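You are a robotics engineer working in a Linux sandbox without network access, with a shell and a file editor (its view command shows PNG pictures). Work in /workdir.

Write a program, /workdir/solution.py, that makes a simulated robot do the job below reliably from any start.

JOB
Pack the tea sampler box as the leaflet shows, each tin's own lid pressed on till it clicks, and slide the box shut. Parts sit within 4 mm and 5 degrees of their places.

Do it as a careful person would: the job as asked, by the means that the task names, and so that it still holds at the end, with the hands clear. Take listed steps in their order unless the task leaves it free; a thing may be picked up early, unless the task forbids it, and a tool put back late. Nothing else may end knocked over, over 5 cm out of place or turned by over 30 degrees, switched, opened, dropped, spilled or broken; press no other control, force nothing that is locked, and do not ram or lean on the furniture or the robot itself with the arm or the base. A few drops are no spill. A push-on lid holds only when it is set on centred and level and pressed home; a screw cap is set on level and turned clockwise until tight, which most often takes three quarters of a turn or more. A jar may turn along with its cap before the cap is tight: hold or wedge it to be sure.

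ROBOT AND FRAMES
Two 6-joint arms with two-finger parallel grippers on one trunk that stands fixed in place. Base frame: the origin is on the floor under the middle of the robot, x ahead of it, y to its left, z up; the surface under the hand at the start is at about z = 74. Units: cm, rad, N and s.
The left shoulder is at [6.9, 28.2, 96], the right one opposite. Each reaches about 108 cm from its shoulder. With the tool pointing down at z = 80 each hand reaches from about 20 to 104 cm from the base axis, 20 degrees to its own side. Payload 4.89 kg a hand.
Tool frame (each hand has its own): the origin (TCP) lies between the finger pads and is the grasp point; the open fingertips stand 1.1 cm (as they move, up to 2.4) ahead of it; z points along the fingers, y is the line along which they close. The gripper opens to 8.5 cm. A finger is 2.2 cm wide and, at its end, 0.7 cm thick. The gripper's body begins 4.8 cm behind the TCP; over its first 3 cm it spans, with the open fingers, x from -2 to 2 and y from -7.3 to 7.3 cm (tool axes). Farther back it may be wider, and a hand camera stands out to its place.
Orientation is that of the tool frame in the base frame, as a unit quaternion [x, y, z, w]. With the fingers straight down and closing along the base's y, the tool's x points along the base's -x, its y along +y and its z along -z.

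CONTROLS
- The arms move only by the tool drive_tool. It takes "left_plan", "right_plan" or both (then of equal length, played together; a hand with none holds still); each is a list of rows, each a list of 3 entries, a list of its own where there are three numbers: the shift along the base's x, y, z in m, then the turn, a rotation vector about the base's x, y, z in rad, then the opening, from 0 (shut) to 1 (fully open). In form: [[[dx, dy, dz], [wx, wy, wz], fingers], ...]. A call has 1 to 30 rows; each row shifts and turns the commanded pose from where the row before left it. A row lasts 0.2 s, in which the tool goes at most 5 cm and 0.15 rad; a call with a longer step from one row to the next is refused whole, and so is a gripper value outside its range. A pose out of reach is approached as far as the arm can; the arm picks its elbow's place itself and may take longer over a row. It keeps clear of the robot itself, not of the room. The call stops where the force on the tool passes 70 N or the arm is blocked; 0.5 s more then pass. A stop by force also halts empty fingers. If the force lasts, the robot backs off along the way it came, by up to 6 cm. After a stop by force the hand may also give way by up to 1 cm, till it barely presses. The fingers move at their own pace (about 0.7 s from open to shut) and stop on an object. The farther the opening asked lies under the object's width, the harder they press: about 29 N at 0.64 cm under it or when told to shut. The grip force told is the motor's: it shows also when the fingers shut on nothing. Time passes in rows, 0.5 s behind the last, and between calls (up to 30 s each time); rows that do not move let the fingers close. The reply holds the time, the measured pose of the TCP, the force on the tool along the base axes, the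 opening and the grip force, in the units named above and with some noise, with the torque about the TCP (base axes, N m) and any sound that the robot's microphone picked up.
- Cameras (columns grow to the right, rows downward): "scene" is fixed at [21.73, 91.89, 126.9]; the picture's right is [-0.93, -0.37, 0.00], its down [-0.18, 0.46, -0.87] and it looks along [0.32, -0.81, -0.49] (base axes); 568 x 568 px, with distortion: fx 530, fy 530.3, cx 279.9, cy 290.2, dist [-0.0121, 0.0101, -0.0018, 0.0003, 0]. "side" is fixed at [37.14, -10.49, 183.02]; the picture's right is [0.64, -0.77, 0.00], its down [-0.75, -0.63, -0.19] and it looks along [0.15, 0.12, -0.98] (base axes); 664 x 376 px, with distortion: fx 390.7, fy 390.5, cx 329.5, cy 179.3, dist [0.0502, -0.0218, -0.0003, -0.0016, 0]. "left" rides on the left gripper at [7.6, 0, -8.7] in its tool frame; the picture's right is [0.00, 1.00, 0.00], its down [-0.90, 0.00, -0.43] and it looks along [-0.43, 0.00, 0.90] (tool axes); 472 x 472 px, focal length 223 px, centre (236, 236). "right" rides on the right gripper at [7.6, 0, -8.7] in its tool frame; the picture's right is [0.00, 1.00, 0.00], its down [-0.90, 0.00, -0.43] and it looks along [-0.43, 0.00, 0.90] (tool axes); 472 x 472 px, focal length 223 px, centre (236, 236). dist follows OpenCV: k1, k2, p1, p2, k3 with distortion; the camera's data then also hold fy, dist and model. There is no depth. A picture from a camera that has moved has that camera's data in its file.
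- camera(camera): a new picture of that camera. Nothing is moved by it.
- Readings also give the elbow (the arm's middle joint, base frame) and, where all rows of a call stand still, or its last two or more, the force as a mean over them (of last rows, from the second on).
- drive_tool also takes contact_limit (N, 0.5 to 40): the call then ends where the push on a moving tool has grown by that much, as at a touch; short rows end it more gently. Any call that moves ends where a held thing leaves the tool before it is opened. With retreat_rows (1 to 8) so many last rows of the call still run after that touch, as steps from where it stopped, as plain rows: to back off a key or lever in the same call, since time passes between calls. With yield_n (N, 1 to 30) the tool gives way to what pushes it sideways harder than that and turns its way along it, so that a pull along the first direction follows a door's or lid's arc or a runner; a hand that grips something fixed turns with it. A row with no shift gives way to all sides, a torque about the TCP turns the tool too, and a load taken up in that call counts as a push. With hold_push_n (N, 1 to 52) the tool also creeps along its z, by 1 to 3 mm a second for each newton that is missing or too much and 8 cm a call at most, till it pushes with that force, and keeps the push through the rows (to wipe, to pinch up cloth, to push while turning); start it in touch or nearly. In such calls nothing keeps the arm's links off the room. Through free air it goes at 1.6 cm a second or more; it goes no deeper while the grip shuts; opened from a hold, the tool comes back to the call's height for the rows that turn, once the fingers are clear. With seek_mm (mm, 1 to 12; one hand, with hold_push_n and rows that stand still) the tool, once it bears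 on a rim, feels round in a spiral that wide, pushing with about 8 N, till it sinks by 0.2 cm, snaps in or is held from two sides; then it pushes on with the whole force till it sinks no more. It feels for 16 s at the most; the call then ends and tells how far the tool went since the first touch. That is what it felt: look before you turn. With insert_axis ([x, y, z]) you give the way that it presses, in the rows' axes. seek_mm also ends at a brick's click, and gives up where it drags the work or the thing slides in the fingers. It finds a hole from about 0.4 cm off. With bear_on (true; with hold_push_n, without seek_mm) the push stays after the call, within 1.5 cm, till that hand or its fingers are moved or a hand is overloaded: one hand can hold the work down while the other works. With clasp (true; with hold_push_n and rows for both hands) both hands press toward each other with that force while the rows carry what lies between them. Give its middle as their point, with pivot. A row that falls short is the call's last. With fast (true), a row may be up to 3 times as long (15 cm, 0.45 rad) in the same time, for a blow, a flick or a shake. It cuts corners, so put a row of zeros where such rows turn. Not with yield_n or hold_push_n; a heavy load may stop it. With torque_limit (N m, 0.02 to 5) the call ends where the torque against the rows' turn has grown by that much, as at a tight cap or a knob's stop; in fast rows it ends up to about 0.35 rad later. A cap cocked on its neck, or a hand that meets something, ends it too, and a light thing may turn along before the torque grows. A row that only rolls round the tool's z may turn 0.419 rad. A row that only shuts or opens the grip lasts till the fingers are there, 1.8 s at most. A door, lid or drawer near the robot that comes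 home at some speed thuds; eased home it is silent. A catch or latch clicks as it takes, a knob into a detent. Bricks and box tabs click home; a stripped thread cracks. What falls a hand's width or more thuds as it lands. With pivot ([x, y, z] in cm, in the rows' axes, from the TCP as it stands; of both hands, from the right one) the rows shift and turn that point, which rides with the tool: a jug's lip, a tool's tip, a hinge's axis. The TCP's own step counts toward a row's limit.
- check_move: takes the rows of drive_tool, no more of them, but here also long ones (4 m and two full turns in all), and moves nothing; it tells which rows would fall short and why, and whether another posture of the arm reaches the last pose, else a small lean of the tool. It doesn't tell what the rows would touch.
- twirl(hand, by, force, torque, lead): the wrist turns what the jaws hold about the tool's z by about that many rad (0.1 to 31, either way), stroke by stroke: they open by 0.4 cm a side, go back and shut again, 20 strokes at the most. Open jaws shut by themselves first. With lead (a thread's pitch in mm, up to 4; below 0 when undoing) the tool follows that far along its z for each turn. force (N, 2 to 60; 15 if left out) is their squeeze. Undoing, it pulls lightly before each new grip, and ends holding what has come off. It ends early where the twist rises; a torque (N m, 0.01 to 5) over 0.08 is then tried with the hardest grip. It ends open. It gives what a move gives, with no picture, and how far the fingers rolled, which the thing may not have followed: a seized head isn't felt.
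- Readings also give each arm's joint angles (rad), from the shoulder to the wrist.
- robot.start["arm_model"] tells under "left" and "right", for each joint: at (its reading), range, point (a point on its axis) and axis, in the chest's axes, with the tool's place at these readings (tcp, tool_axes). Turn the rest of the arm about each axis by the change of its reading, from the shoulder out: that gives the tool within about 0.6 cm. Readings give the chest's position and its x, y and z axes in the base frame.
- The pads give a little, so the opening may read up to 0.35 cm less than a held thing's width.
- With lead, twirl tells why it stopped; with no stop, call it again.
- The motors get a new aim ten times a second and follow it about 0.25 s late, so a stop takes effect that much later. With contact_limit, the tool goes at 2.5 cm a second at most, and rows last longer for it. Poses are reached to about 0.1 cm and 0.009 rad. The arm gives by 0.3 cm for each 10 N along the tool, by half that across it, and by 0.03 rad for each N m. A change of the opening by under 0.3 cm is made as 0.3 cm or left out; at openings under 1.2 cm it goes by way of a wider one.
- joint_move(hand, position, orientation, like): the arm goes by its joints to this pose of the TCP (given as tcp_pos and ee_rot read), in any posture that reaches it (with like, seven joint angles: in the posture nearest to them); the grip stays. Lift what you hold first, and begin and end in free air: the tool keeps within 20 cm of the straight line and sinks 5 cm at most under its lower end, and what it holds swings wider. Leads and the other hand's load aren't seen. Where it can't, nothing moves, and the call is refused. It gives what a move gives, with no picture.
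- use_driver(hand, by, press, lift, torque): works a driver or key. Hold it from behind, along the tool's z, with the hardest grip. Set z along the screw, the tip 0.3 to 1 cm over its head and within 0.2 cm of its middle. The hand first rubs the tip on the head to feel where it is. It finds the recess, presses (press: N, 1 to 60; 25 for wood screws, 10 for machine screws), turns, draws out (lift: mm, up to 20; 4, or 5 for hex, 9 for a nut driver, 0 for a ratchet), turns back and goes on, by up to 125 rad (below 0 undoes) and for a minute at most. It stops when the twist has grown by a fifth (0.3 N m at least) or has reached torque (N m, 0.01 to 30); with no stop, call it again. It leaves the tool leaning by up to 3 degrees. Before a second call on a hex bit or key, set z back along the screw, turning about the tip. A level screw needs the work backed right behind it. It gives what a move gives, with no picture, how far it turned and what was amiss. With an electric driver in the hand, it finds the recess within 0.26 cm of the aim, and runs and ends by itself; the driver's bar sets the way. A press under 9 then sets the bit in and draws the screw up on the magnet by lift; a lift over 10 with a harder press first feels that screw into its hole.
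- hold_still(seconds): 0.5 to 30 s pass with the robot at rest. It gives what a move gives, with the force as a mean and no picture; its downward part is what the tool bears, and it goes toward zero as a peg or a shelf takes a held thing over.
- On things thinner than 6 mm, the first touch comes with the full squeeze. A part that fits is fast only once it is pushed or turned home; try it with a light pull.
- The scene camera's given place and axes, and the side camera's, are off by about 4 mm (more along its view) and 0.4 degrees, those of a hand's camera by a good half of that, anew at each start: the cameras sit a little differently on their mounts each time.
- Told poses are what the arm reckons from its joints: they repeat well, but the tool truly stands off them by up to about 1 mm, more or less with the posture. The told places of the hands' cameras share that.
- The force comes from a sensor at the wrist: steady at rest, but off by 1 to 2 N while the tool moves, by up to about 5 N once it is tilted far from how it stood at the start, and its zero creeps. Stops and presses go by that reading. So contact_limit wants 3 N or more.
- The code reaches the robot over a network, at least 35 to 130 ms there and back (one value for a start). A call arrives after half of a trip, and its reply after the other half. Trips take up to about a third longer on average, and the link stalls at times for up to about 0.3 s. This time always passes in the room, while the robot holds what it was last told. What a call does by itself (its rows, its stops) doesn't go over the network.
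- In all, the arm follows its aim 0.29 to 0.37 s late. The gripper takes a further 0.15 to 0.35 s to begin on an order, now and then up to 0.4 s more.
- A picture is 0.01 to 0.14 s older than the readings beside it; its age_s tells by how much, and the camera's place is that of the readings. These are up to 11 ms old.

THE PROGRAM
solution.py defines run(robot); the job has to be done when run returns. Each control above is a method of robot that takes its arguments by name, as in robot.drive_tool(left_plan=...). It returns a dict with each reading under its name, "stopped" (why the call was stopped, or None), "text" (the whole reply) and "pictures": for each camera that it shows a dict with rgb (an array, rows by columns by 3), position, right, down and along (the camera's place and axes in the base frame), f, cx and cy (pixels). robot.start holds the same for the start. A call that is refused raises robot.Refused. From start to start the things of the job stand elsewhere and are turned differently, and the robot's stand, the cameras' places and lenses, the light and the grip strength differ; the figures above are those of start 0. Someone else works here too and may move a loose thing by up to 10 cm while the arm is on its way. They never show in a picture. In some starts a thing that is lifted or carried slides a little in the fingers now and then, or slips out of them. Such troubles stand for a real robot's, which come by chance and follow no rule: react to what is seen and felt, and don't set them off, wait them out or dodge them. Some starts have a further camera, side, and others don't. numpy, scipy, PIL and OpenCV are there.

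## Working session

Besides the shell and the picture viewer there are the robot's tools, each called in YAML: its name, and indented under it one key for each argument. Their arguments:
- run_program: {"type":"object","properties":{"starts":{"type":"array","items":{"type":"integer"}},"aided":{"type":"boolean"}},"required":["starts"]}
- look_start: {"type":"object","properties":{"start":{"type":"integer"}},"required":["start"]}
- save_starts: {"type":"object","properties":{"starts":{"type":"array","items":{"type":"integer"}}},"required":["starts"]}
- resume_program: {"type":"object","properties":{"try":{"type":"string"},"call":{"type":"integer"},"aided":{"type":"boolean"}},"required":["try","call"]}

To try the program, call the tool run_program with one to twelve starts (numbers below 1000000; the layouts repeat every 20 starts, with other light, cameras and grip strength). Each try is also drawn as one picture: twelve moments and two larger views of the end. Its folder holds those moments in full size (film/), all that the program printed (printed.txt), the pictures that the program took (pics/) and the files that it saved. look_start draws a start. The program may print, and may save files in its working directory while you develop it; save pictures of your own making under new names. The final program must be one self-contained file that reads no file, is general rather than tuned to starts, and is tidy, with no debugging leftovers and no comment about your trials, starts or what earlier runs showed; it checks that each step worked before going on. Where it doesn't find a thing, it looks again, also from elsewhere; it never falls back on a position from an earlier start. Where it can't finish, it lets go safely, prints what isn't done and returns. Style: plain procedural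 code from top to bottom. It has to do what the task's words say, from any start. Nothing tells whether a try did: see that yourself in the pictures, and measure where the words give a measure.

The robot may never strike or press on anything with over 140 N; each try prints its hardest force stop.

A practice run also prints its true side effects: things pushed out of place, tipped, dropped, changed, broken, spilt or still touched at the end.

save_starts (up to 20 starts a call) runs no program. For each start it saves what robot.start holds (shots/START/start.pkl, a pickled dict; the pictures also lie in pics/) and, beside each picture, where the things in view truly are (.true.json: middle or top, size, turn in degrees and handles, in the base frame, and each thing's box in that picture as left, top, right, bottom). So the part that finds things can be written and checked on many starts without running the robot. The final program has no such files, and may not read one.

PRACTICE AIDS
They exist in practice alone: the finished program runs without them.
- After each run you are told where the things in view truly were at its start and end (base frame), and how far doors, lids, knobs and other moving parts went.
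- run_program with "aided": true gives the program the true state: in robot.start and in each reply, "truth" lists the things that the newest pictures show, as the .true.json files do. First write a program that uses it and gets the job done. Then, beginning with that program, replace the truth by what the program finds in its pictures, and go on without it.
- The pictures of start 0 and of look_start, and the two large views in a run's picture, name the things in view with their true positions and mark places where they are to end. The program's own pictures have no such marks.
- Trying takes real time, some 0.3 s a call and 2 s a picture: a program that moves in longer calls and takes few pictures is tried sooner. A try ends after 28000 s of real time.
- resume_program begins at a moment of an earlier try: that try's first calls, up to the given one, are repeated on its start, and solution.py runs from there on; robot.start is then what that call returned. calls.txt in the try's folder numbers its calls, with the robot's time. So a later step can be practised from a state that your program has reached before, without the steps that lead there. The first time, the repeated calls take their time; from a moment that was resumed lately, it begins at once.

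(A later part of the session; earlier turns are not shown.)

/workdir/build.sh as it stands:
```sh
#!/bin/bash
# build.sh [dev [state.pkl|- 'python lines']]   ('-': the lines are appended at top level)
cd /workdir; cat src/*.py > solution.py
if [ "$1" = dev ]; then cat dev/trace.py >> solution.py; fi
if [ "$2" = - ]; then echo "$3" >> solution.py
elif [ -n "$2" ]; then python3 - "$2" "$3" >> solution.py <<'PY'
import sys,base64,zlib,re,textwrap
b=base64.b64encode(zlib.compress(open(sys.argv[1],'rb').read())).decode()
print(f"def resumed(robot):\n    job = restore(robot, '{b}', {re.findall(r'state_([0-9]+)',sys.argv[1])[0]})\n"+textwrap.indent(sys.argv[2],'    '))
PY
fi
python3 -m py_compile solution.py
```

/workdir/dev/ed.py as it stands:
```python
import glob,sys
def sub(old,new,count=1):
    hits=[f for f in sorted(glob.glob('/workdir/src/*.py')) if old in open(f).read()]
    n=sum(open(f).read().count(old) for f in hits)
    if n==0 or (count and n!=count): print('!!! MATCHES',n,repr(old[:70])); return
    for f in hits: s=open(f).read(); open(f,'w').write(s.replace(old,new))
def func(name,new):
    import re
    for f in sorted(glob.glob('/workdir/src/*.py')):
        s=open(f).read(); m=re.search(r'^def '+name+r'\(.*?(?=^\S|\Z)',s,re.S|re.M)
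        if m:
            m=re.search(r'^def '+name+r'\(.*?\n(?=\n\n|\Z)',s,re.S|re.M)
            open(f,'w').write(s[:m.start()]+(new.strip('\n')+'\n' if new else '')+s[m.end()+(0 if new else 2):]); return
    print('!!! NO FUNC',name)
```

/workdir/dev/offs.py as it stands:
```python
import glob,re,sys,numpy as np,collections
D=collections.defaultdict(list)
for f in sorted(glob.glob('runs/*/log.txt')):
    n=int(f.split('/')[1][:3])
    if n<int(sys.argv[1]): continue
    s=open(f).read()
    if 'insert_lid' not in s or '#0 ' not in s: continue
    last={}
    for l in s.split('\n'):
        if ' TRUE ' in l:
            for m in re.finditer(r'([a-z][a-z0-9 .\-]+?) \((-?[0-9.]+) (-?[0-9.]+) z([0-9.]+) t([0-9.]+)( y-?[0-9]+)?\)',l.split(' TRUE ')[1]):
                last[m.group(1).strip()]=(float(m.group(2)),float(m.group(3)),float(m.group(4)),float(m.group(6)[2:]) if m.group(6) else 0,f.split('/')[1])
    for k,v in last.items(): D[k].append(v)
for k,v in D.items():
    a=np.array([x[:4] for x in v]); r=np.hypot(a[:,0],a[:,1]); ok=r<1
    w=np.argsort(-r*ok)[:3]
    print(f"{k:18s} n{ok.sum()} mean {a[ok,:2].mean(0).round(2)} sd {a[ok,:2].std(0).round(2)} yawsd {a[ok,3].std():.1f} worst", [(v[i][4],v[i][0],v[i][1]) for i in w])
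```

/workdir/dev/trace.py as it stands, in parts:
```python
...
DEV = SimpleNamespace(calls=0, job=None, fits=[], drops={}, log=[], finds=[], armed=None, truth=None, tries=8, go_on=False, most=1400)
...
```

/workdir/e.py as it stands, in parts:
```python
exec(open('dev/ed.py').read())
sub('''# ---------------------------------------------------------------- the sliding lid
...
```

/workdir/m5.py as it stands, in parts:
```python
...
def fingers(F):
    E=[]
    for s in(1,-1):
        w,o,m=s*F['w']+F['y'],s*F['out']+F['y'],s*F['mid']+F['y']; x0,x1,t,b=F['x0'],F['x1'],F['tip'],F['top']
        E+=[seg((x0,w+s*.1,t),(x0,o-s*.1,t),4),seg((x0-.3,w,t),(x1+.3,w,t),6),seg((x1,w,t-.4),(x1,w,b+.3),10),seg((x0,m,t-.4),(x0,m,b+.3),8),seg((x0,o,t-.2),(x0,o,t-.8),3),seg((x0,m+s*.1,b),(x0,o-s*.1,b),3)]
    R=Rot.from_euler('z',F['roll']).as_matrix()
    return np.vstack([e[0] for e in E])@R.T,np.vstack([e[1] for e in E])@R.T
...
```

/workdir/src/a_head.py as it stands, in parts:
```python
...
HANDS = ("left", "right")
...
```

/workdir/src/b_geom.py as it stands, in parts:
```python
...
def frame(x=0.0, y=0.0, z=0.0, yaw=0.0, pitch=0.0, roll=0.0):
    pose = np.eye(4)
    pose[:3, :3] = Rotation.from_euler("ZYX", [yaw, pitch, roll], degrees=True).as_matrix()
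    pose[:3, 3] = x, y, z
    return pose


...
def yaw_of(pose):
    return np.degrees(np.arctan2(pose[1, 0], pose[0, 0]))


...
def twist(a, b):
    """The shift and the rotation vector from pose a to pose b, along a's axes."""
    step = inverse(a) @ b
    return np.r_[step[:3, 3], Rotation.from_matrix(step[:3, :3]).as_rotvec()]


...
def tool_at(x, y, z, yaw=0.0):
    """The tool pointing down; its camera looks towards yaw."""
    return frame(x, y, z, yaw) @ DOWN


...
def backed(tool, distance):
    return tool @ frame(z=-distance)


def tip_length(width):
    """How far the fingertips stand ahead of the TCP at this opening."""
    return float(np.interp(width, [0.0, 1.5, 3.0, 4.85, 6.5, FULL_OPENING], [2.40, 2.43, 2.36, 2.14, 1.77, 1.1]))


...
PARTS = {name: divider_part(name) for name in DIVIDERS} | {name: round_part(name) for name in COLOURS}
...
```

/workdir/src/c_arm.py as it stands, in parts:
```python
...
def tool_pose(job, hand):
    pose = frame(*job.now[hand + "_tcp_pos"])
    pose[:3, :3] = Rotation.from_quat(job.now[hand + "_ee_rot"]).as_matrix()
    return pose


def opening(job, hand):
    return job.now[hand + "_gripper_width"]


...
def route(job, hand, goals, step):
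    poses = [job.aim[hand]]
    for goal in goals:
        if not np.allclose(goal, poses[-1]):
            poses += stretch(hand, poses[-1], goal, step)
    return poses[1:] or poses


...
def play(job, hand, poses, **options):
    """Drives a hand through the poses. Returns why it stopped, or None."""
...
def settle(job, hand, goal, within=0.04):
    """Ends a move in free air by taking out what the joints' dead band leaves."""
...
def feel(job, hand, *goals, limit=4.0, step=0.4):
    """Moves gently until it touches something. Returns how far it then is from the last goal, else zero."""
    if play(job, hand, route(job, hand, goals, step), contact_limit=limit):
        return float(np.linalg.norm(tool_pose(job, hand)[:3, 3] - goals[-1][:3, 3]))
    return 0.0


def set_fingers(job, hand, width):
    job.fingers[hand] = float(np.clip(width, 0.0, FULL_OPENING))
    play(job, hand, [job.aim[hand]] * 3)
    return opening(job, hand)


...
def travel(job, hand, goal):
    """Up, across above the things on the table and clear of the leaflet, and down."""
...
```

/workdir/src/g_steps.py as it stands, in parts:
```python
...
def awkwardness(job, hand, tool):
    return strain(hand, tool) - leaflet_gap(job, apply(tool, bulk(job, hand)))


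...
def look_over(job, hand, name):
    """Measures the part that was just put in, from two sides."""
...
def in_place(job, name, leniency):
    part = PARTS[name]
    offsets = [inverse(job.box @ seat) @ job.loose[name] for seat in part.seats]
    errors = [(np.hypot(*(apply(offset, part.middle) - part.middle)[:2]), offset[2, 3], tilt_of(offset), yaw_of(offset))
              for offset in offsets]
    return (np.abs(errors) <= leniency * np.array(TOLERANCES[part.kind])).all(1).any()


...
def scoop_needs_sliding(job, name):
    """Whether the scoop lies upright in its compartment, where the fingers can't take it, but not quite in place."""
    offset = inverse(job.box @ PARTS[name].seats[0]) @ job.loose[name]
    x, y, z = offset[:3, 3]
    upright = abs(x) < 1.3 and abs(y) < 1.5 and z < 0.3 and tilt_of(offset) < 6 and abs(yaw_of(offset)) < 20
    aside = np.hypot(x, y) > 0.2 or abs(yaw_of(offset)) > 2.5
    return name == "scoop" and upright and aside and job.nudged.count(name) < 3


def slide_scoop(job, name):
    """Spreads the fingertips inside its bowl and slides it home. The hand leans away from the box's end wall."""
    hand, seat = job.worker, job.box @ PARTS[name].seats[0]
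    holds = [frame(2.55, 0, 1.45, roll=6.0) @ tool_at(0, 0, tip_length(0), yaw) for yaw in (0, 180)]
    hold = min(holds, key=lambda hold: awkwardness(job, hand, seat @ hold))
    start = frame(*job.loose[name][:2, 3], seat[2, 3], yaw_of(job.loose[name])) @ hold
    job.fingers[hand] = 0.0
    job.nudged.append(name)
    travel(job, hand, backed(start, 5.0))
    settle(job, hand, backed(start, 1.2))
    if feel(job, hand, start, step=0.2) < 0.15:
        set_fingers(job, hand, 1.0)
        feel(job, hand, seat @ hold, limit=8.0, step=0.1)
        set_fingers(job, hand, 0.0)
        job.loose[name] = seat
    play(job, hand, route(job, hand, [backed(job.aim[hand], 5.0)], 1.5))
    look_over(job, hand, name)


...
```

View /workdir/v/a.png

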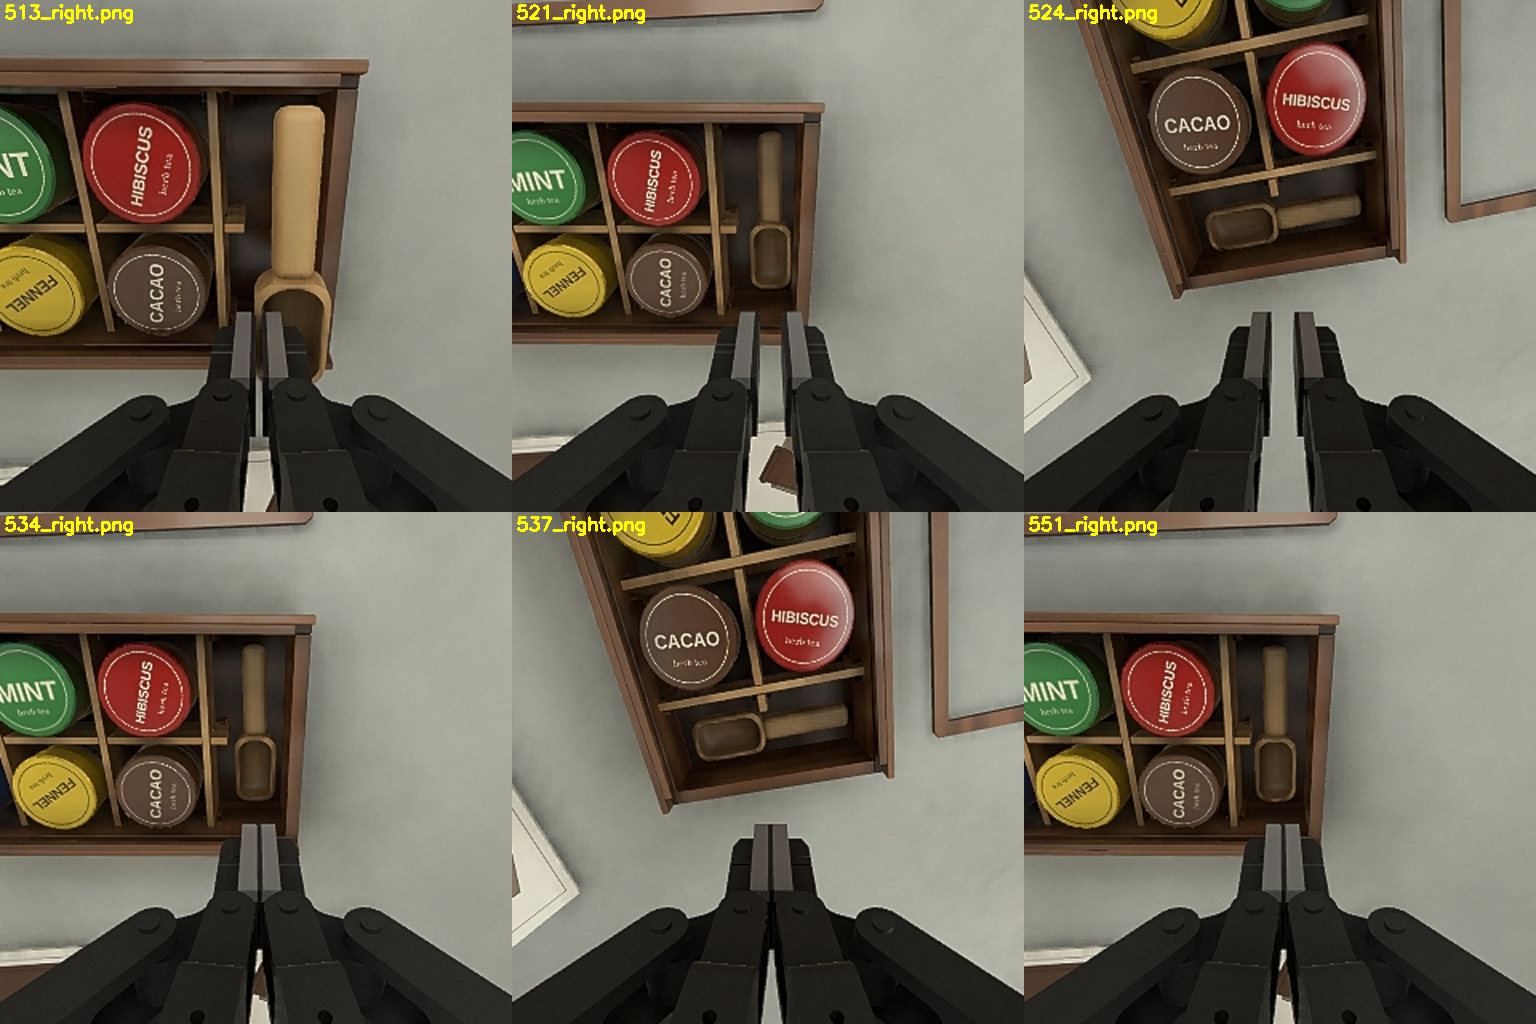

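```bash
cd /workdir; cat > /tmp/exp.py <<'E'
job.aim = {h: tool_pose(job, h) for h in HANDS}; job.fingers['right'] = opening(job, 'right'); DEV.calls = 473; DEV.most = 800
name = 'scoop'; seat = job.box @ PARTS[name].seats[0]; job.loose[name] = seat @ frame(-0.21, 0.14, 0, 0.67); job.worker = hand = 'right'
def slide(z, roll, goal, wide=1.0):
    seat = job.box @ PARTS[name].seats[0]
    holds = [frame(2.55, 0, z, roll=roll) @ tool_at(0, 0, tip_length(0), yaw) for yaw in (0, 180)]
    hold = min(holds, key=lambda hold: awkwardness(job, hand, seat @ hold))
    start = frame(*job.loose[name][:2, 3], seat[2, 3], yaw_of(job.loose[name])) @ hold
    job.fingers[hand] = 0.0
    travel(job, hand, backed(start, 5.0)); settle(job, hand, backed(start, 1.2))
    short = feel(job, hand, start, step=0.2)
    def tell(w): print(f'   {w}', twist(start, tool_pose(job, hand))[:3].round(2), np.round(job.now[hand + '_ft_force'], 1), opening(job, hand), job.now[hand + '_grip_force'])
    print('slide', z, roll, goal, wide, 'short', round(short, 2)); tell('down')
    set_fingers(job, hand, wide); tell('spread')
    feel(job, hand, seat @ frame(*goal) @ hold, limit=8.0, step=0.1); tell('moved')
    set_fingers(job, hand, 0.0); job.loose[name] = seat @ frame(*goal)
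    play(job, hand, route(job, hand, [backed(job.aim[hand], 5.0)], 1.5)); look_over(job, hand, name)
    d = twist(job.box @ PARTS[name].seats[0], job.loose[name]); print('   ->', d[:2].round(2), round(d[5] * 57.3, 1), DEV.last['caddy scoop'][0].round(2))
slide(1.25, 6, (0, 0)); slide(1.25, 6, (0, -0.4)); slide(1.25, 6, (0, 0)); slide(1.6, 6, (0, -0.4)); slide(1.6, 6, (0, 0)); slide(1.3, 3, (0, -0.3)); slide(1.3, 3, (0, 0)); slide(1.45, 6, (0, -0.3), 0.85); slide(1.45, 6, (0, 0), 0.85)
E
./build.sh dev runs/068_start230/state_449.pkl "$(cat /tmp/exp.py)"
```

```text
(no output)
```

resume_program:
  try: "068_start230"
  call: 473
  aided: true

```text
start 230: the program ran to its end; ended at 945 s after 144 calls; force stops 0; side effects: none; picture: runs/069_start230/film.png
truly, at the start (base frame, cm): sampler box middle [61.7, 3.1, 77.1], turned 88.0 degrees; long divider middle [60.6, -21.4, 76.4], turned -106.0 degrees; short divider middle [49.1, -18.0, 76.4], turned -106.0 degrees; short divider middle [52.9, -19.1, 76.4], turned -106.0 degrees; short divider middle [56.8, -20.2, 76.4], turned -106.0 degrees; rooibos tin middle [64.1, 41.8, 75.9], turned 73.0 degrees; mint tin middle [75.2, 27.0, 75.9], turned 165.0 degrees; hibiscus tin middle [76.4, 35.0, 75.9], turned -151.0 degrees; blue pea tin middle [76.0, 8.1, 75.9], turned -87.0 degrees; fennel tin middle [59.6, 51.8, 75.9], turned 138.0 degrees; cacao tin middle [72.3, 43.2, 75.9], turned -110.0 degrees; caddy scoop middle [44.4, -33.4, 74.9], turned -52.0 degrees; sliding lid middle [45.4, 4.0, 74.9], turned -90.0 degrees; rooibos lid middle [58.5, 21.7, 74.6], turned 53.0 degrees; mint lid middle [46.2, 22.6, 74.6], turned 93.0 degrees; hibiscus lid middle [52.5, 30.5, 74.6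], turned 166.0 degrees
truly, at the end (base frame, cm): sampler box middle [61.7, 3.0, 77.1], turned 88.0 degrees; long divider middle [61.6, 1.3, 76.4], turned 88.0 degrees; short divider middle [61.9, 9.2, 76.4], turned 178.0 degrees; short divider middle [61.7, 3.4, 76.4], turned 178.0 degrees; short divider middle [61.5, -2.4, 76.4], turned 178.0 degrees; rooibos tin middle [58.5, -5.2, 76.5], turned 114.0 degrees; mint tin middle [58.8, 0.5, 76.5], turned 165.0 degrees; hibiscus tin middle [59.1, 6.4, 76.5], turned -154.0 degrees; blue pea tin middle [64.3, -5.6, 76.5], turned -131.0 degrees; fennel tin middle [64.6, 0.2, 76.5], turned 133.0 degrees; cacao tin middle [64.8, 6.2, 76.5], turned -113.0 degrees; caddy scoop middle [62.2, 12.1, 75.5], turned 87.0 degrees; sliding lid middle [45.4, 4.0, 74.9], turned -90.0 degrees; rooibos lid middle [58.5, -5.2, 78.2], turned -175.0 degrees; mint lid middle [58.8, 0.5, 78.2], turned 92.0 degrees; hibiscus lid middle [59.1, 6.4, 78.2], turned 163.0 degrees
slide 1.25 6 (0, 0) 1.0 short 0.0
   down [-0.04  0.   -0.04] [-0.4 -0.2  2. ] 0.0 27.3
   spread [-0.04  0.   -0.13] [-0.1 -0.9  4.1] 0.95 0.0
   moved [-0.13 -0.05 -0.11] [-3.3 -0.1  4.8] 0.95 0.0
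   -> [-0.11  0.1 ] -0.2 [0.2  0.03 1.5 ]
slide 1.25 6 (0, -0.4) 1.0 short 0.0
   down [0.01 0.03 0.04] [ 0.2 -0.1  0.3] 0.0 0.1
   spread [ 0.    0.04 -0.04] [ 0.2 -0.1  1.9] 0.95 0.1
   moved [-0.05 -0.35 -0.06] [0.  0.9 0. ] 0.95 0.1
   -> [-0.01 -0.06] 0.3 [-0.1   0.02  1.5 ]
slide 1.25 6 (0, 0) 1.0 short 0.0
   down [-0.   -0.04  0.01] [0.  0.1 0.4] 0.0 28.4
   spread [ 0.01 -0.05 -0.04] [ 0.1 -0.1  1.5] 0.95 0.1
   moved [-0.02  0.04 -0.04] [-0.2 -0.3  0.5] 0.95 0.0
   -> [-0.01 -0.02] -1.6 [-0.1   0.02  1.5 ]
slide 1.6 6 (0, -0.4) 1.0 short 0.0
   down [-0.01 -0.01 -0.05] [-0.3 -0.2  0.3] 0.0 27.8
   spread [-0.03  0.   -0.18] [-0.6  0.2  2.8] 0.99 0.0
   moved [-0.   -0.26 -0.22] [-1.1  1.7  4.3] 0.95 0.0
   -> [ 0.01 -0.07] -1.5 [-0.09 -0.08  1.5 ]
slide 1.6 6 (0, 0) 1.0 short 0.0
   down [ 0. -0.  0.] [0.2 0.2 0.1] 0.0 26.7
   spread [ 0.01  0.03 -0.15] [-0.4  0.3  3.2] 0.95 0.1
   moved [ 0.    0.12 -0.13] [-1.3 -1.2  4.1] 0.99 0.6
   -> [-0.01 -0.15] -0.4 [-0.19 -0.09  1.5 ]
slide 1.3 3 (0, -0.3) 1.0 short 0.0
   down [ 0.03 -0.08  0.05] [-0.1  0.4  0.4] 0.0 27.6
   spread [ 0.03 -0.08  0.06] [0.2 0.3 0.4] 0.95 0.0
   moved [ 0.07 -0.18  0.03] [-0.2  0.1 -0.5] 0.95 0.0
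   -> [ 0.14 -0.32] -1.6 [-0.39 -0.19  1.5 ]
slide 1.3 3 (0, 0) 1.0 short 0.0
   down [-0.05 -0.04  0.01] [-0.6 -0.1  0.1] 0.0 28.3
   spread [-0.05 -0.04  0.01] [-0.6 -0.2  0.3] 0.95 0.1
   moved [0.07 0.33 0.03] [-0.2  0.1 -0.1] 0.95 0.0
   -> [ 0.06 -0.04] -1.0 [-0.09 -0.08  1.5 ]
slide 1.45 6 (0, -0.3) 0.85 short 0.0
   down [-0.   -0.06  0.02] [-0.2  0.5 -0.2] 0.0 28.3
   spread [-0.1  -0.08  0.02] [-0.2  0.6 -0.2] 0.76 0.0
   moved [-0.08 -0.22 -0.02] [0.  0.7 0. ] 0.76 0.1
   -> [ 0.01 -0.26] -1.8 [-0.29 -0.09  1.5 ]
slide 1.45 6 (0, 0) 0.85 short 0.0
   down [ 0.02 -0.15  0.05] [-0.1  0.4 -0.5] 0.0 11.0
   spread [ 0.02 -0.15  0.05] [-0.2  0.5 -0.5] 0.76 0.0
   moved [-0.01  0.28  0.07] [-0.2  0.  -0.4] 0.76 0.1
   -> [ 0.09 -0.06] -0.5 [-0.09 -0.18  1.5 ]
calls 617 clock 944.9
off: blutin 0.30 fentin 0.31
```

```bash
cd /workdir; python3 dev/offs.py 68 | cut -c1-150; echo; python3 dev/offs.py 61 | cut -c1-150; grep -E "TRUE|pack \[" runs/068_start230/log.txt | sed -n 8,50p | cut -c1-170
```

```text
long divider       n5 mean [ 0.01 -0.01] sd [0.08 0.05] yawsd 0.4 worst [('068_start229', -0.11, 0.07), ('068_start238', 0.1, -0.07), ('068_start239',
short divider-5.3  n5 mean [-0.01 -0.03] sd [0.02 0.03] yawsd 87.9 worst [('068_start232', 0.02, -0.08), ('068_start239', -0.05, -0.05), ('068_start22
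short divider0.5   n5 mean [0.   0.01] sd [0.   0.02] yawsd 88.1 worst [('068_start239', 0.01, 0.04), ('068_start229', -0.0, 0.03), ('068_start232', 0
short divider6.3   n5 mean [-0.03  0.03] sd [0.04 0.1 ] yawsd 88.2 worst [('068_start229', -0.09, 0.13), ('068_start239', -0.04, 0.14), ('068_start231
rooibos tin        n5 mean [-0.08  0.08] sd [0.1  0.04] yawsd 0.0 worst [('068_start238', -0.15, 0.15), ('068_start239', -0.2, 0.05), ('068_start231',
blue pea tin       n5 mean [-0.01  0.11] sd [0.06 0.08] yawsd 0.0 worst [('068_start229', -0.07, 0.26), ('068_start239', 0.09, 0.07), ('068_start232',
mint tin           n5 mean [-0.07  0.05] sd [0.07 0.06] yawsd 0.0 worst [('068_start232', -0.17, 0.04), ('068_start231', -0.1, 0.09), ('068_start239',
fennel tin         n5 mean [-0.02  0.05] sd [0.13 0.07] yawsd 0.0 worst [('068_start231', -0.2, 0.09), ('068_start239', -0.16, 0.09), ('068_start229',
hibiscus tin       n5 mean [0.04 0.02] sd [0.11 0.11] yawsd 0.0 worst [('068_start231', 0.21, 0.08), ('068_start229', -0.1, 0.14), ('068_start238', 0.
cacao tin          n5 mean [0.02 0.02] sd [0.02 0.08] yawsd 0.0 worst [('068_start239', -0.01, 0.17), ('068_start238', 0.05, -0.06), ('068_start232', 
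rooibos lid        n5 mean [-0.03  0.05] sd [0.11 0.03] yawsd 0.0 worst [('068_start239', -0.2, 0.05), ('068_start229', 0.13, 0.08), ('068_start231', 
mint lid           n5 mean [-0.04  0.  ] sd [0.08 0.04] yawsd 0.0 worst [('068_start232', -0.17, 0.04), ('068_start231', -0.1, -0.01), ('068_start238'
hibiscus lid       n5 mean [-0.    0.03] sd [0.07 0.11] yawsd 0.0 worst [('068_start229', -0.1, 0.14), ('068_start238', 0.05, -0.16), ('068_start231',
caddy scoop        n5 mean [ 0.07 -0.03] sd [0.12 0.07] yawsd 1.7 worst [('068_start238', 0.2, -0.16), ('068_start239', 0.18, 0.06), ('068_start231', 
sliding lid        n5 mean [-0.04 -0.03] sd [0.06 0.07] yawsd 0.0 worst [('068_start232', -0.12, -0.12), ('068_start229', -0.1, 0.01), ('068_start238'

long divider       n30 mean [ 0.   -0.01] sd [0.06 0.06] yawsd 0.4 worst [('063_start219', -0.12, -0.08), ('068_start229', -0.11, 0.07), ('063_start22
short divider-5.3  n30 mean [-0.   -0.01] sd [0.04 0.04] yawsd 89.2 worst [('061_start206', 0.1, 0.01), ('061_start213', -0.1, 0.01), ('063_start223',
short divider0.5   n30 mean [-0.  0.] sd [0.04 0.05] yawsd 88.2 worst [('061_start208', 0.1, 0.09), ('063_start218', -0.1, 0.09), ('061_start209', 0.1
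short divider6.3   n30 mean [0.01 0.01] sd [0.06 0.06] yawsd 88.1 worst [('068_start229', -0.09, 0.13), ('068_start239', -0.04, 0.14), ('063_start224'
rooibos tin        n30 mean [-0.03  0.03] sd [0.11 0.08] yawsd 0.0 worst [('061_start210', 0.23, -0.07), ('061_start213', -0.15, 0.15), ('063_start217
blue pea tin       n30 mean [-0.02  0.01] sd [0.1  0.12] yawsd 0.0 worst [('061_start210', 0.24, -0.15), ('068_start229', -0.07, 0.26), ('061_start205
mint tin           n30 mean [0.01 0.02] sd [0.12 0.11] yawsd 0.0 worst [('061_start210', 0.31, -0.22), ('061_start214', 0.26, 0.2), ('063_start224', -
fennel tin         n30 mean [-0.01  0.02] sd [0.12 0.09] yawsd 0.0 worst [('061_start210', 0.39, -0.14), ('063_start222', -0.25, -0.05), ('063_start22
hibiscus tin       n30 mean [0.04 0.  ] sd [0.1 0.1] yawsd 0.0 worst [('061_start210', 0.32, 0.04), ('061_start214', 0.27, -0.01), ('063_start228', -0
cacao tin          n30 mean [0.03 0.04] sd [0.1 0.1] yawsd 0.0 worst [('063_start221', 0.39, 0.15), ('061_start210', 0.31, -0.07), ('063_start225', 0.
rooibos lid        n30 mean [-0.02  0.03] sd [0.11 0.09] yawsd 0.0 worst [('061_start210', 0.23, -0.07), ('061_start212', 0.09, 0.21), ('063_start217'
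mint lid           n30 mean [-0.01  0.01] sd [0.14 0.11] yawsd 0.0 worst [('061_start210', 0.31, -0.22), ('061_start214', 0.26, 0.2), ('063_start224',
hibiscus lid       n30 mean [0.03 0.01] sd [0.1  0.11] yawsd 0.0 worst [('061_start210', 0.32, 0.04), ('063_start228', -0.06, -0.24), ('061_start206',
caddy scoop        n30 mean [0.07 0.02] sd [0.08 0.08] yawsd 1.6 worst [('068_start238', 0.2, -0.16), ('061_start210', 0.24, 0.06), ('061_start211', 0
sliding lid        n29 mean [-0.03  0.03] sd [0.05 0.06] yawsd 0.2 worst [('068_start232', -0.12, -0.12), ('061_start206', -0.1, 0.1), ('063_start222'
  #144 TRUE short divider6.3 (0.00 0.02 z2.4 t0 y90)
#147 t=226 pack ['rooibos tin']
  #167 TRUE rooibos tin (-0.01 0.02 z2.5 t0)
#170 t=264 pack ['blue pea tin']
  #186 TRUE blue pea tin (-0.00 0.01 z2.5 t0)
#189 t=294 pack ['mint tin']
  #207 TRUE mint tin (0.00 -0.08 z2.5 t0)
#210 t=327 pack ['fennel tin']
  #227 TRUE fennel tin (-0.10 -0.09 z2.5 t0)
#230 t=361 pack ['hibiscus tin']
  #247 TRUE hibiscus tin (0.00 -0.08 z2.5 t0)
#250 t=394 pack ['cacao tin']
  #268 TRUE cacao tin (-0.09 -0.09 z2.5 t0)
#271 t=428 pack ['rooibos cap']
  #294 TRUE rooibos lid (-0.01 0.02 z4.4 t0)
#302 t=474 pack ['blue pea cap']
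  #304 TRUE rooibos lid (-0.00 -0.08 z4.2 t0)
#331 t=522 pack ['mint cap']
  #350 TRUE mint lid (-0.00 0.02 z4.4 t0)
#358 t=565 pack ['fennel cap']
  #360 TRUE mint lid (0.00 -0.08 z4.2 t0)
  #378 TRUE blue pea tin (-0.20 0.00 z2.5 t0)
#386 t=610 pack ['hibiscus cap']
  #409 TRUE hibiscus lid (0.00 -0.08 z4.4 t0)
#417 t=656 pack ['cacao cap']
  #419 TRUE hibiscus lid (0.00 -0.08 z4.2 t0)
#449 t=704 pack ['scoop']
  #470 TRUE caddy scoop (0.20 0.13 z1.5 t0 y0)
  #483 TRUE mint tin (-0.20 -0.09 z2.5 t0); caddy scoop (-0.20 0.11 z1.5 t0 y0); mint lid (-0.20 -0.09 z4.2 t0)
  #499 TRUE caddy scoop (-0.40 0.11 z1.5 t0 y0)
```

```bash
cd /workdir; grep -n "pack \['scoop'\]" runs/068_start231/log.txt runs/068_start229/log.txt runs/068_start232/log.txt; grep -n "look_over SCOOP" runs/068_start23[12]/log.txt
python3 - <<'E'
s=open('/tmp/exp.py').read().split('\n')
s[0]=s[0].replace('473','550'); s[1]=s[1].replace('frame(-0.21, 0.14, 0, 0.67)','frame(0.04,0,0,4)')
s=[l for l in s if not l.startswith('slide(1.25')]
s.append("for g in ((0,0),(0.3,-0.35),(0,0),(-0.4,0.2),(0,0),(0,-0.4,0,8),(0,0),(0.3,0,0,-6),(0,0)): slide(1.33,4,g,0.87)")
open('/tmp/exp2.py','w').write('\n'.join(s))
E
ls runs/068_start231/state_5*; ./build.sh dev $(ls runs/068_start231/state_5*.pkl | head -1) "$(cat /tmp/exp2.py)"
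```

```text
runs/068_start231/log.txt:349:#528 t=806 pack ['scoop']
runs/068_start229/log.txt:327:#454 t=674 pack ['scoop']
runs/068_start232/log.txt:328:#447 t=714 pack ['scoop']
runs/068_start231/log.txt:360:  #550 look_over SCOOP 0.73 [ 0.04  0.   -0.03  0.08  0.05  4.08]
runs/068_start231/log.txt:365:  #565 look_over SCOOP 0.93 [ 0.02  0.02 -0.04  0.   -0.01 -0.31]
runs/068_start232/log.txt:339:  #469 look_over SCOOP 0.83 [-0.07  0.02 -0.02  0.09 -0.01  0.6 ]
runs/068_start231/state_52.pkl
runs/068_start231/state_528.pkl
runs/068_start231/state_565.pkl
runs/068_start231/state_571.pkl
runs/068_start231/state_597.pkl
```

```bash
cd /workdir; ./build.sh dev runs/068_start231/state_528.pkl "$(cat /tmp/exp2.py)"
```

```text
(no output)
```

resume_program:
  try: "068_start231"
  call: 550
  aided: true

```text
start 231: the program ran to its end; ended at 1040 s after 137 calls; force stops 0; side effects: none; picture: runs/070_start231/film.png
truly, at the start (base frame, cm): sampler box middle [61.8, -6.8, 77.1], turned -88.0 degrees; long divider middle [54.4, -36.4, 76.4], turned -64.0 degrees; short divider middle [43.6, -41.6, 76.4], turned -64.0 degrees; short divider middle [47.2, -39.8, 76.4], turned -64.0 degrees; short divider middle [50.8, -38.1, 76.4], turned -64.0 degrees; rooibos tin middle [73.0, 6.2, 75.9], turned -162.0 degrees; mint tin middle [63.3, 9.9, 75.9], turned -34.0 degrees; hibiscus tin middle [77.7, 29.4, 75.9], turned -57.0 degrees; blue pea tin middle [58.8, 25.1, 75.9], turned -143.0 degrees; fennel tin middle [82.3, 17.2, 75.9], turned 146.0 degrees; cacao tin middle [67.2, 38.8, 75.9], turned 144.0 degrees; caddy scoop middle [65.9, -26.6, 74.9], turned 100.0 degrees; sliding lid middle [43.4, -14.5, 74.9], turned -88.0 degrees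; rooibos lid middle [54.2, 34.0, 74.6], turned 136.0 degrees; mint lid middle [41.5, 37.5, 74.6], turned 149.0 degrees; hibiscus lid middle [37.8, 11.7, 74.6], turned -124.0 degrees
truly, at the end (base frame, cm): sampler box middle [61.8, -6.6, 77.1], turned -88.0 degrees; long divider middle [61.7, -4.9, 76.4], turned -88.0 degrees; short divider middle [62.0, -12.8, 76.4], turned 2.0 degrees; short divider middle [61.8, -7.1, 76.4], turned 2.0 degrees; short divider middle [61.6, -1.2, 76.4], turned 2.0 degrees; rooibos tin middle [64.5, 1.8, 76.5], turned -117.0 degrees; mint tin middle [64.6, -4.0, 76.5], turned 59.0 degrees; hibiscus tin middle [64.9, -10.0, 76.5], turned -56.0 degrees; blue pea tin middle [58.7, 1.6, 76.5], turned 177.0 degrees; fennel tin middle [58.9, -4.2, 76.5], turned 137.0 degrees; cacao tin middle [59.0, -10.1, 76.5], turned 146.0 degrees; caddy scoop middle [62.2, -15.8, 75.5], turned -89.0 degrees; sliding lid middle [43.4, -14.5, 74.9], turned -88.0 degrees; rooibos lid middle [64.5, 1.8, 78.2], turned 180.0 degrees; mint lid middle [64.6, -4.0, 78.2], turned 153.0 degrees; hibiscus lid middle [64.9, -10.0, 78.2], turned -123.0 degrees
slide 1.33 4 (0, 0) 0.87 short 0.0
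   down [-0.07  0.05  0.03] [-0.6  0.   0.1] 0.0 28.2
   spread [-0.06  0.17 -0.04] [-1.2  3.6  1.7] 0.92 0.0
   moved [-0.08  0.2  -0.02] [-0.6  0.3  3. ] 0.8 0.0
   -> [0.06 0.1 ] 0.3 [ 0.1  -0.02  1.5 ]
slide 1.33 4 (0.3, -0.35) 0.87 short 0.0
   down [-0.05  0.05  0.05] [-0.2 -0.1  0. ] 0.0 6.9
   spread [-0.05  0.04  0.02] [-0.3 -0.1  1.2] 0.76 0.0
   moved [ 0.1   0.52 -0.01] [-0.8  0.2  0.4] 0.76 0.1
   -> [ 0.31 -0.33] -0.8 [-0.31 -0.31  1.5 ]
slide 1.33 4 (0, 0) 0.87 short 0.0
   down [-0.01  0.03  0.06] [-0.1  0.4  0.6] 0.0 10.4
   spread [-0.01  0.04  0.01] [-0.2  0.4  1.8] 0.76 0.0
   moved [-0.28 -0.26  0.06] [-2.1  0.8  2.5] 0.76 0.0
   -> [ 0.02 -0.12] 0.4 [-0.1  -0.02  1.5 ]
slide 1.33 4 (-0.4, 0.2) 0.87 short 0.0
   down [-0.    0.02  0.09] [-0.4  0.3  0.8] 0.0 10.3
   spread [-0.    0.    0.05] [-0.3  0.5  2.4] 0.76 0.0
   moved [-0.41 -0.24  0.06] [-3.1  2.1  2.9] 0.76 0.0
   -> [-0.35  0.02] -0.1 [0.02 0.38 1.5 ]
slide 1.33 4 (0, 0) 0.87 short 0.0
   down [0.02 0.07 0.08] [0.  0.4 1.4] 0.0 28.1
   spread [0.01 0.02 0.07] [-0.6  1.   2.6] 0.84 0.1
   moved [0.25 0.02 0.05] [1.2 1.2 2.8] 0.84 0.0
   -> [-0.08  0.05] 0.2 [0.01 0.08 1.5 ]
slide 1.33 4 (0, -0.4, 0, 8) 0.87 short 0.0
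   down [0.04 0.08 0.09] [-0.6  0.   0.9] 0.0 5.6
   spread [0.02 0.11 0.01] [-0.4  0.4  2.6] 0.76 0.0
   moved [0.08 0.16 0.03] [-0.5  0.9  2.7] 0.76 0.0
   -> [-0.02 -0.45] 7.0 [-0.39 -0.01  1.5 ]
slide 1.33 4 (0, 0) 0.87 short 0.0
   down [-0.03  0.07  0.09] [0.2 0.2 0.1] 0.0 10.0
   spread [-0.02  0.04  0.02] [0.  0.4 2.6] 0.76 0.0
   moved [-0.   -0.06  0.03] [-1.   1.1  3.6] 0.76 0.1
   -> [-0.01 -0.07] 0.5 [-0.1  -0.02  1.5 ]
slide 1.33 4 (0.3, 0, 0, -6) 0.87 short 0.0
   down [-0.04  0.1   0.05] [-0.6  0.2  0.3] 0.0 11.1
   spread [-0.03  0.09  0.01] [-0.4  0.6  1.4] 0.76 0.0
   moved [0.18 0.27 0.01] [0.  0.7 0. ] 0.76 0.1
   -> [ 0.28 -0.06] -6.6 [-0.01 -0.32  1.5 ]
slide 1.33 4 (0, 0) 0.87 short 0.0
   down [0.01 0.08 0.06] [0.1 0.7 0.6] 0.0 10.9
   spread [0.01 0.08 0.02] [0.  0.2 1.4] 0.76 0.1
   moved [-0.31 -0.25  0.04] [-0.2  0.7  0. ] 0.76 0.0
   -> [-0.01 -0.02] -1.2 [0.01 0.08 1.5 ]
calls 687 clock 1039.9
off:
```

```bash
cd /workdir; python3 - <<'E'
exec(open('dev/ed.py').read())
sub('''    aside = np.hypot(x, y) > 0.2 or abs(yaw_of(offset)) > 2.5
    return name == "scoop" and upright and aside and job.nudged.count(name) < 3
''','''    return name == "scoop" and upright and not in_place(job, name, (0.7, 1.0, 1.33)[min(job.nudged.count(name) // 3, 2)])
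''')
sub('frame(2.55, 0, 1.45, roll=6.0)','frame(2.55, 0, 1.35, roll=4.0)')
sub('''        set_fingers(job, hand, 1.0)
        feel(job, hand, seat @ hold''','''        set_fingers(job, hand, 0.87)
        feel(job, hand, seat @ hold''')
E
grep -n -A8 "^def scoop_needs_sliding" src/g_steps.py; awk 'length>120' src/*.py
```

```text
183:def scoop_needs_sliding(job, name):
184-    """Whether the scoop lies upright in its compartment, where the fingers can't take it, but not quite in place."""
185-    offset = inverse(job.box @ PARTS[name].seats[0]) @ job.loose[name]
186-    x, y, z = offset[:3, 3]
187-    upright = abs(x) < 1.3 and abs(y) < 1.5 and z < 0.3 and tilt_of(offset) < 6 and abs(yaw_of(offset)) < 20
188-    return name == "scoop" and upright and not in_place(job, name, (0.7, 1.0, 1.33)[min(job.nudged.count(name) // 3, 2)])
189-
190-
191-def slide_scoop(job, name):
    return name == "scoop" and upright and not in_place(job, name, (0.7, 1.0, 1.33)[min(job.nudged.count(name) // 3, 2)])
```

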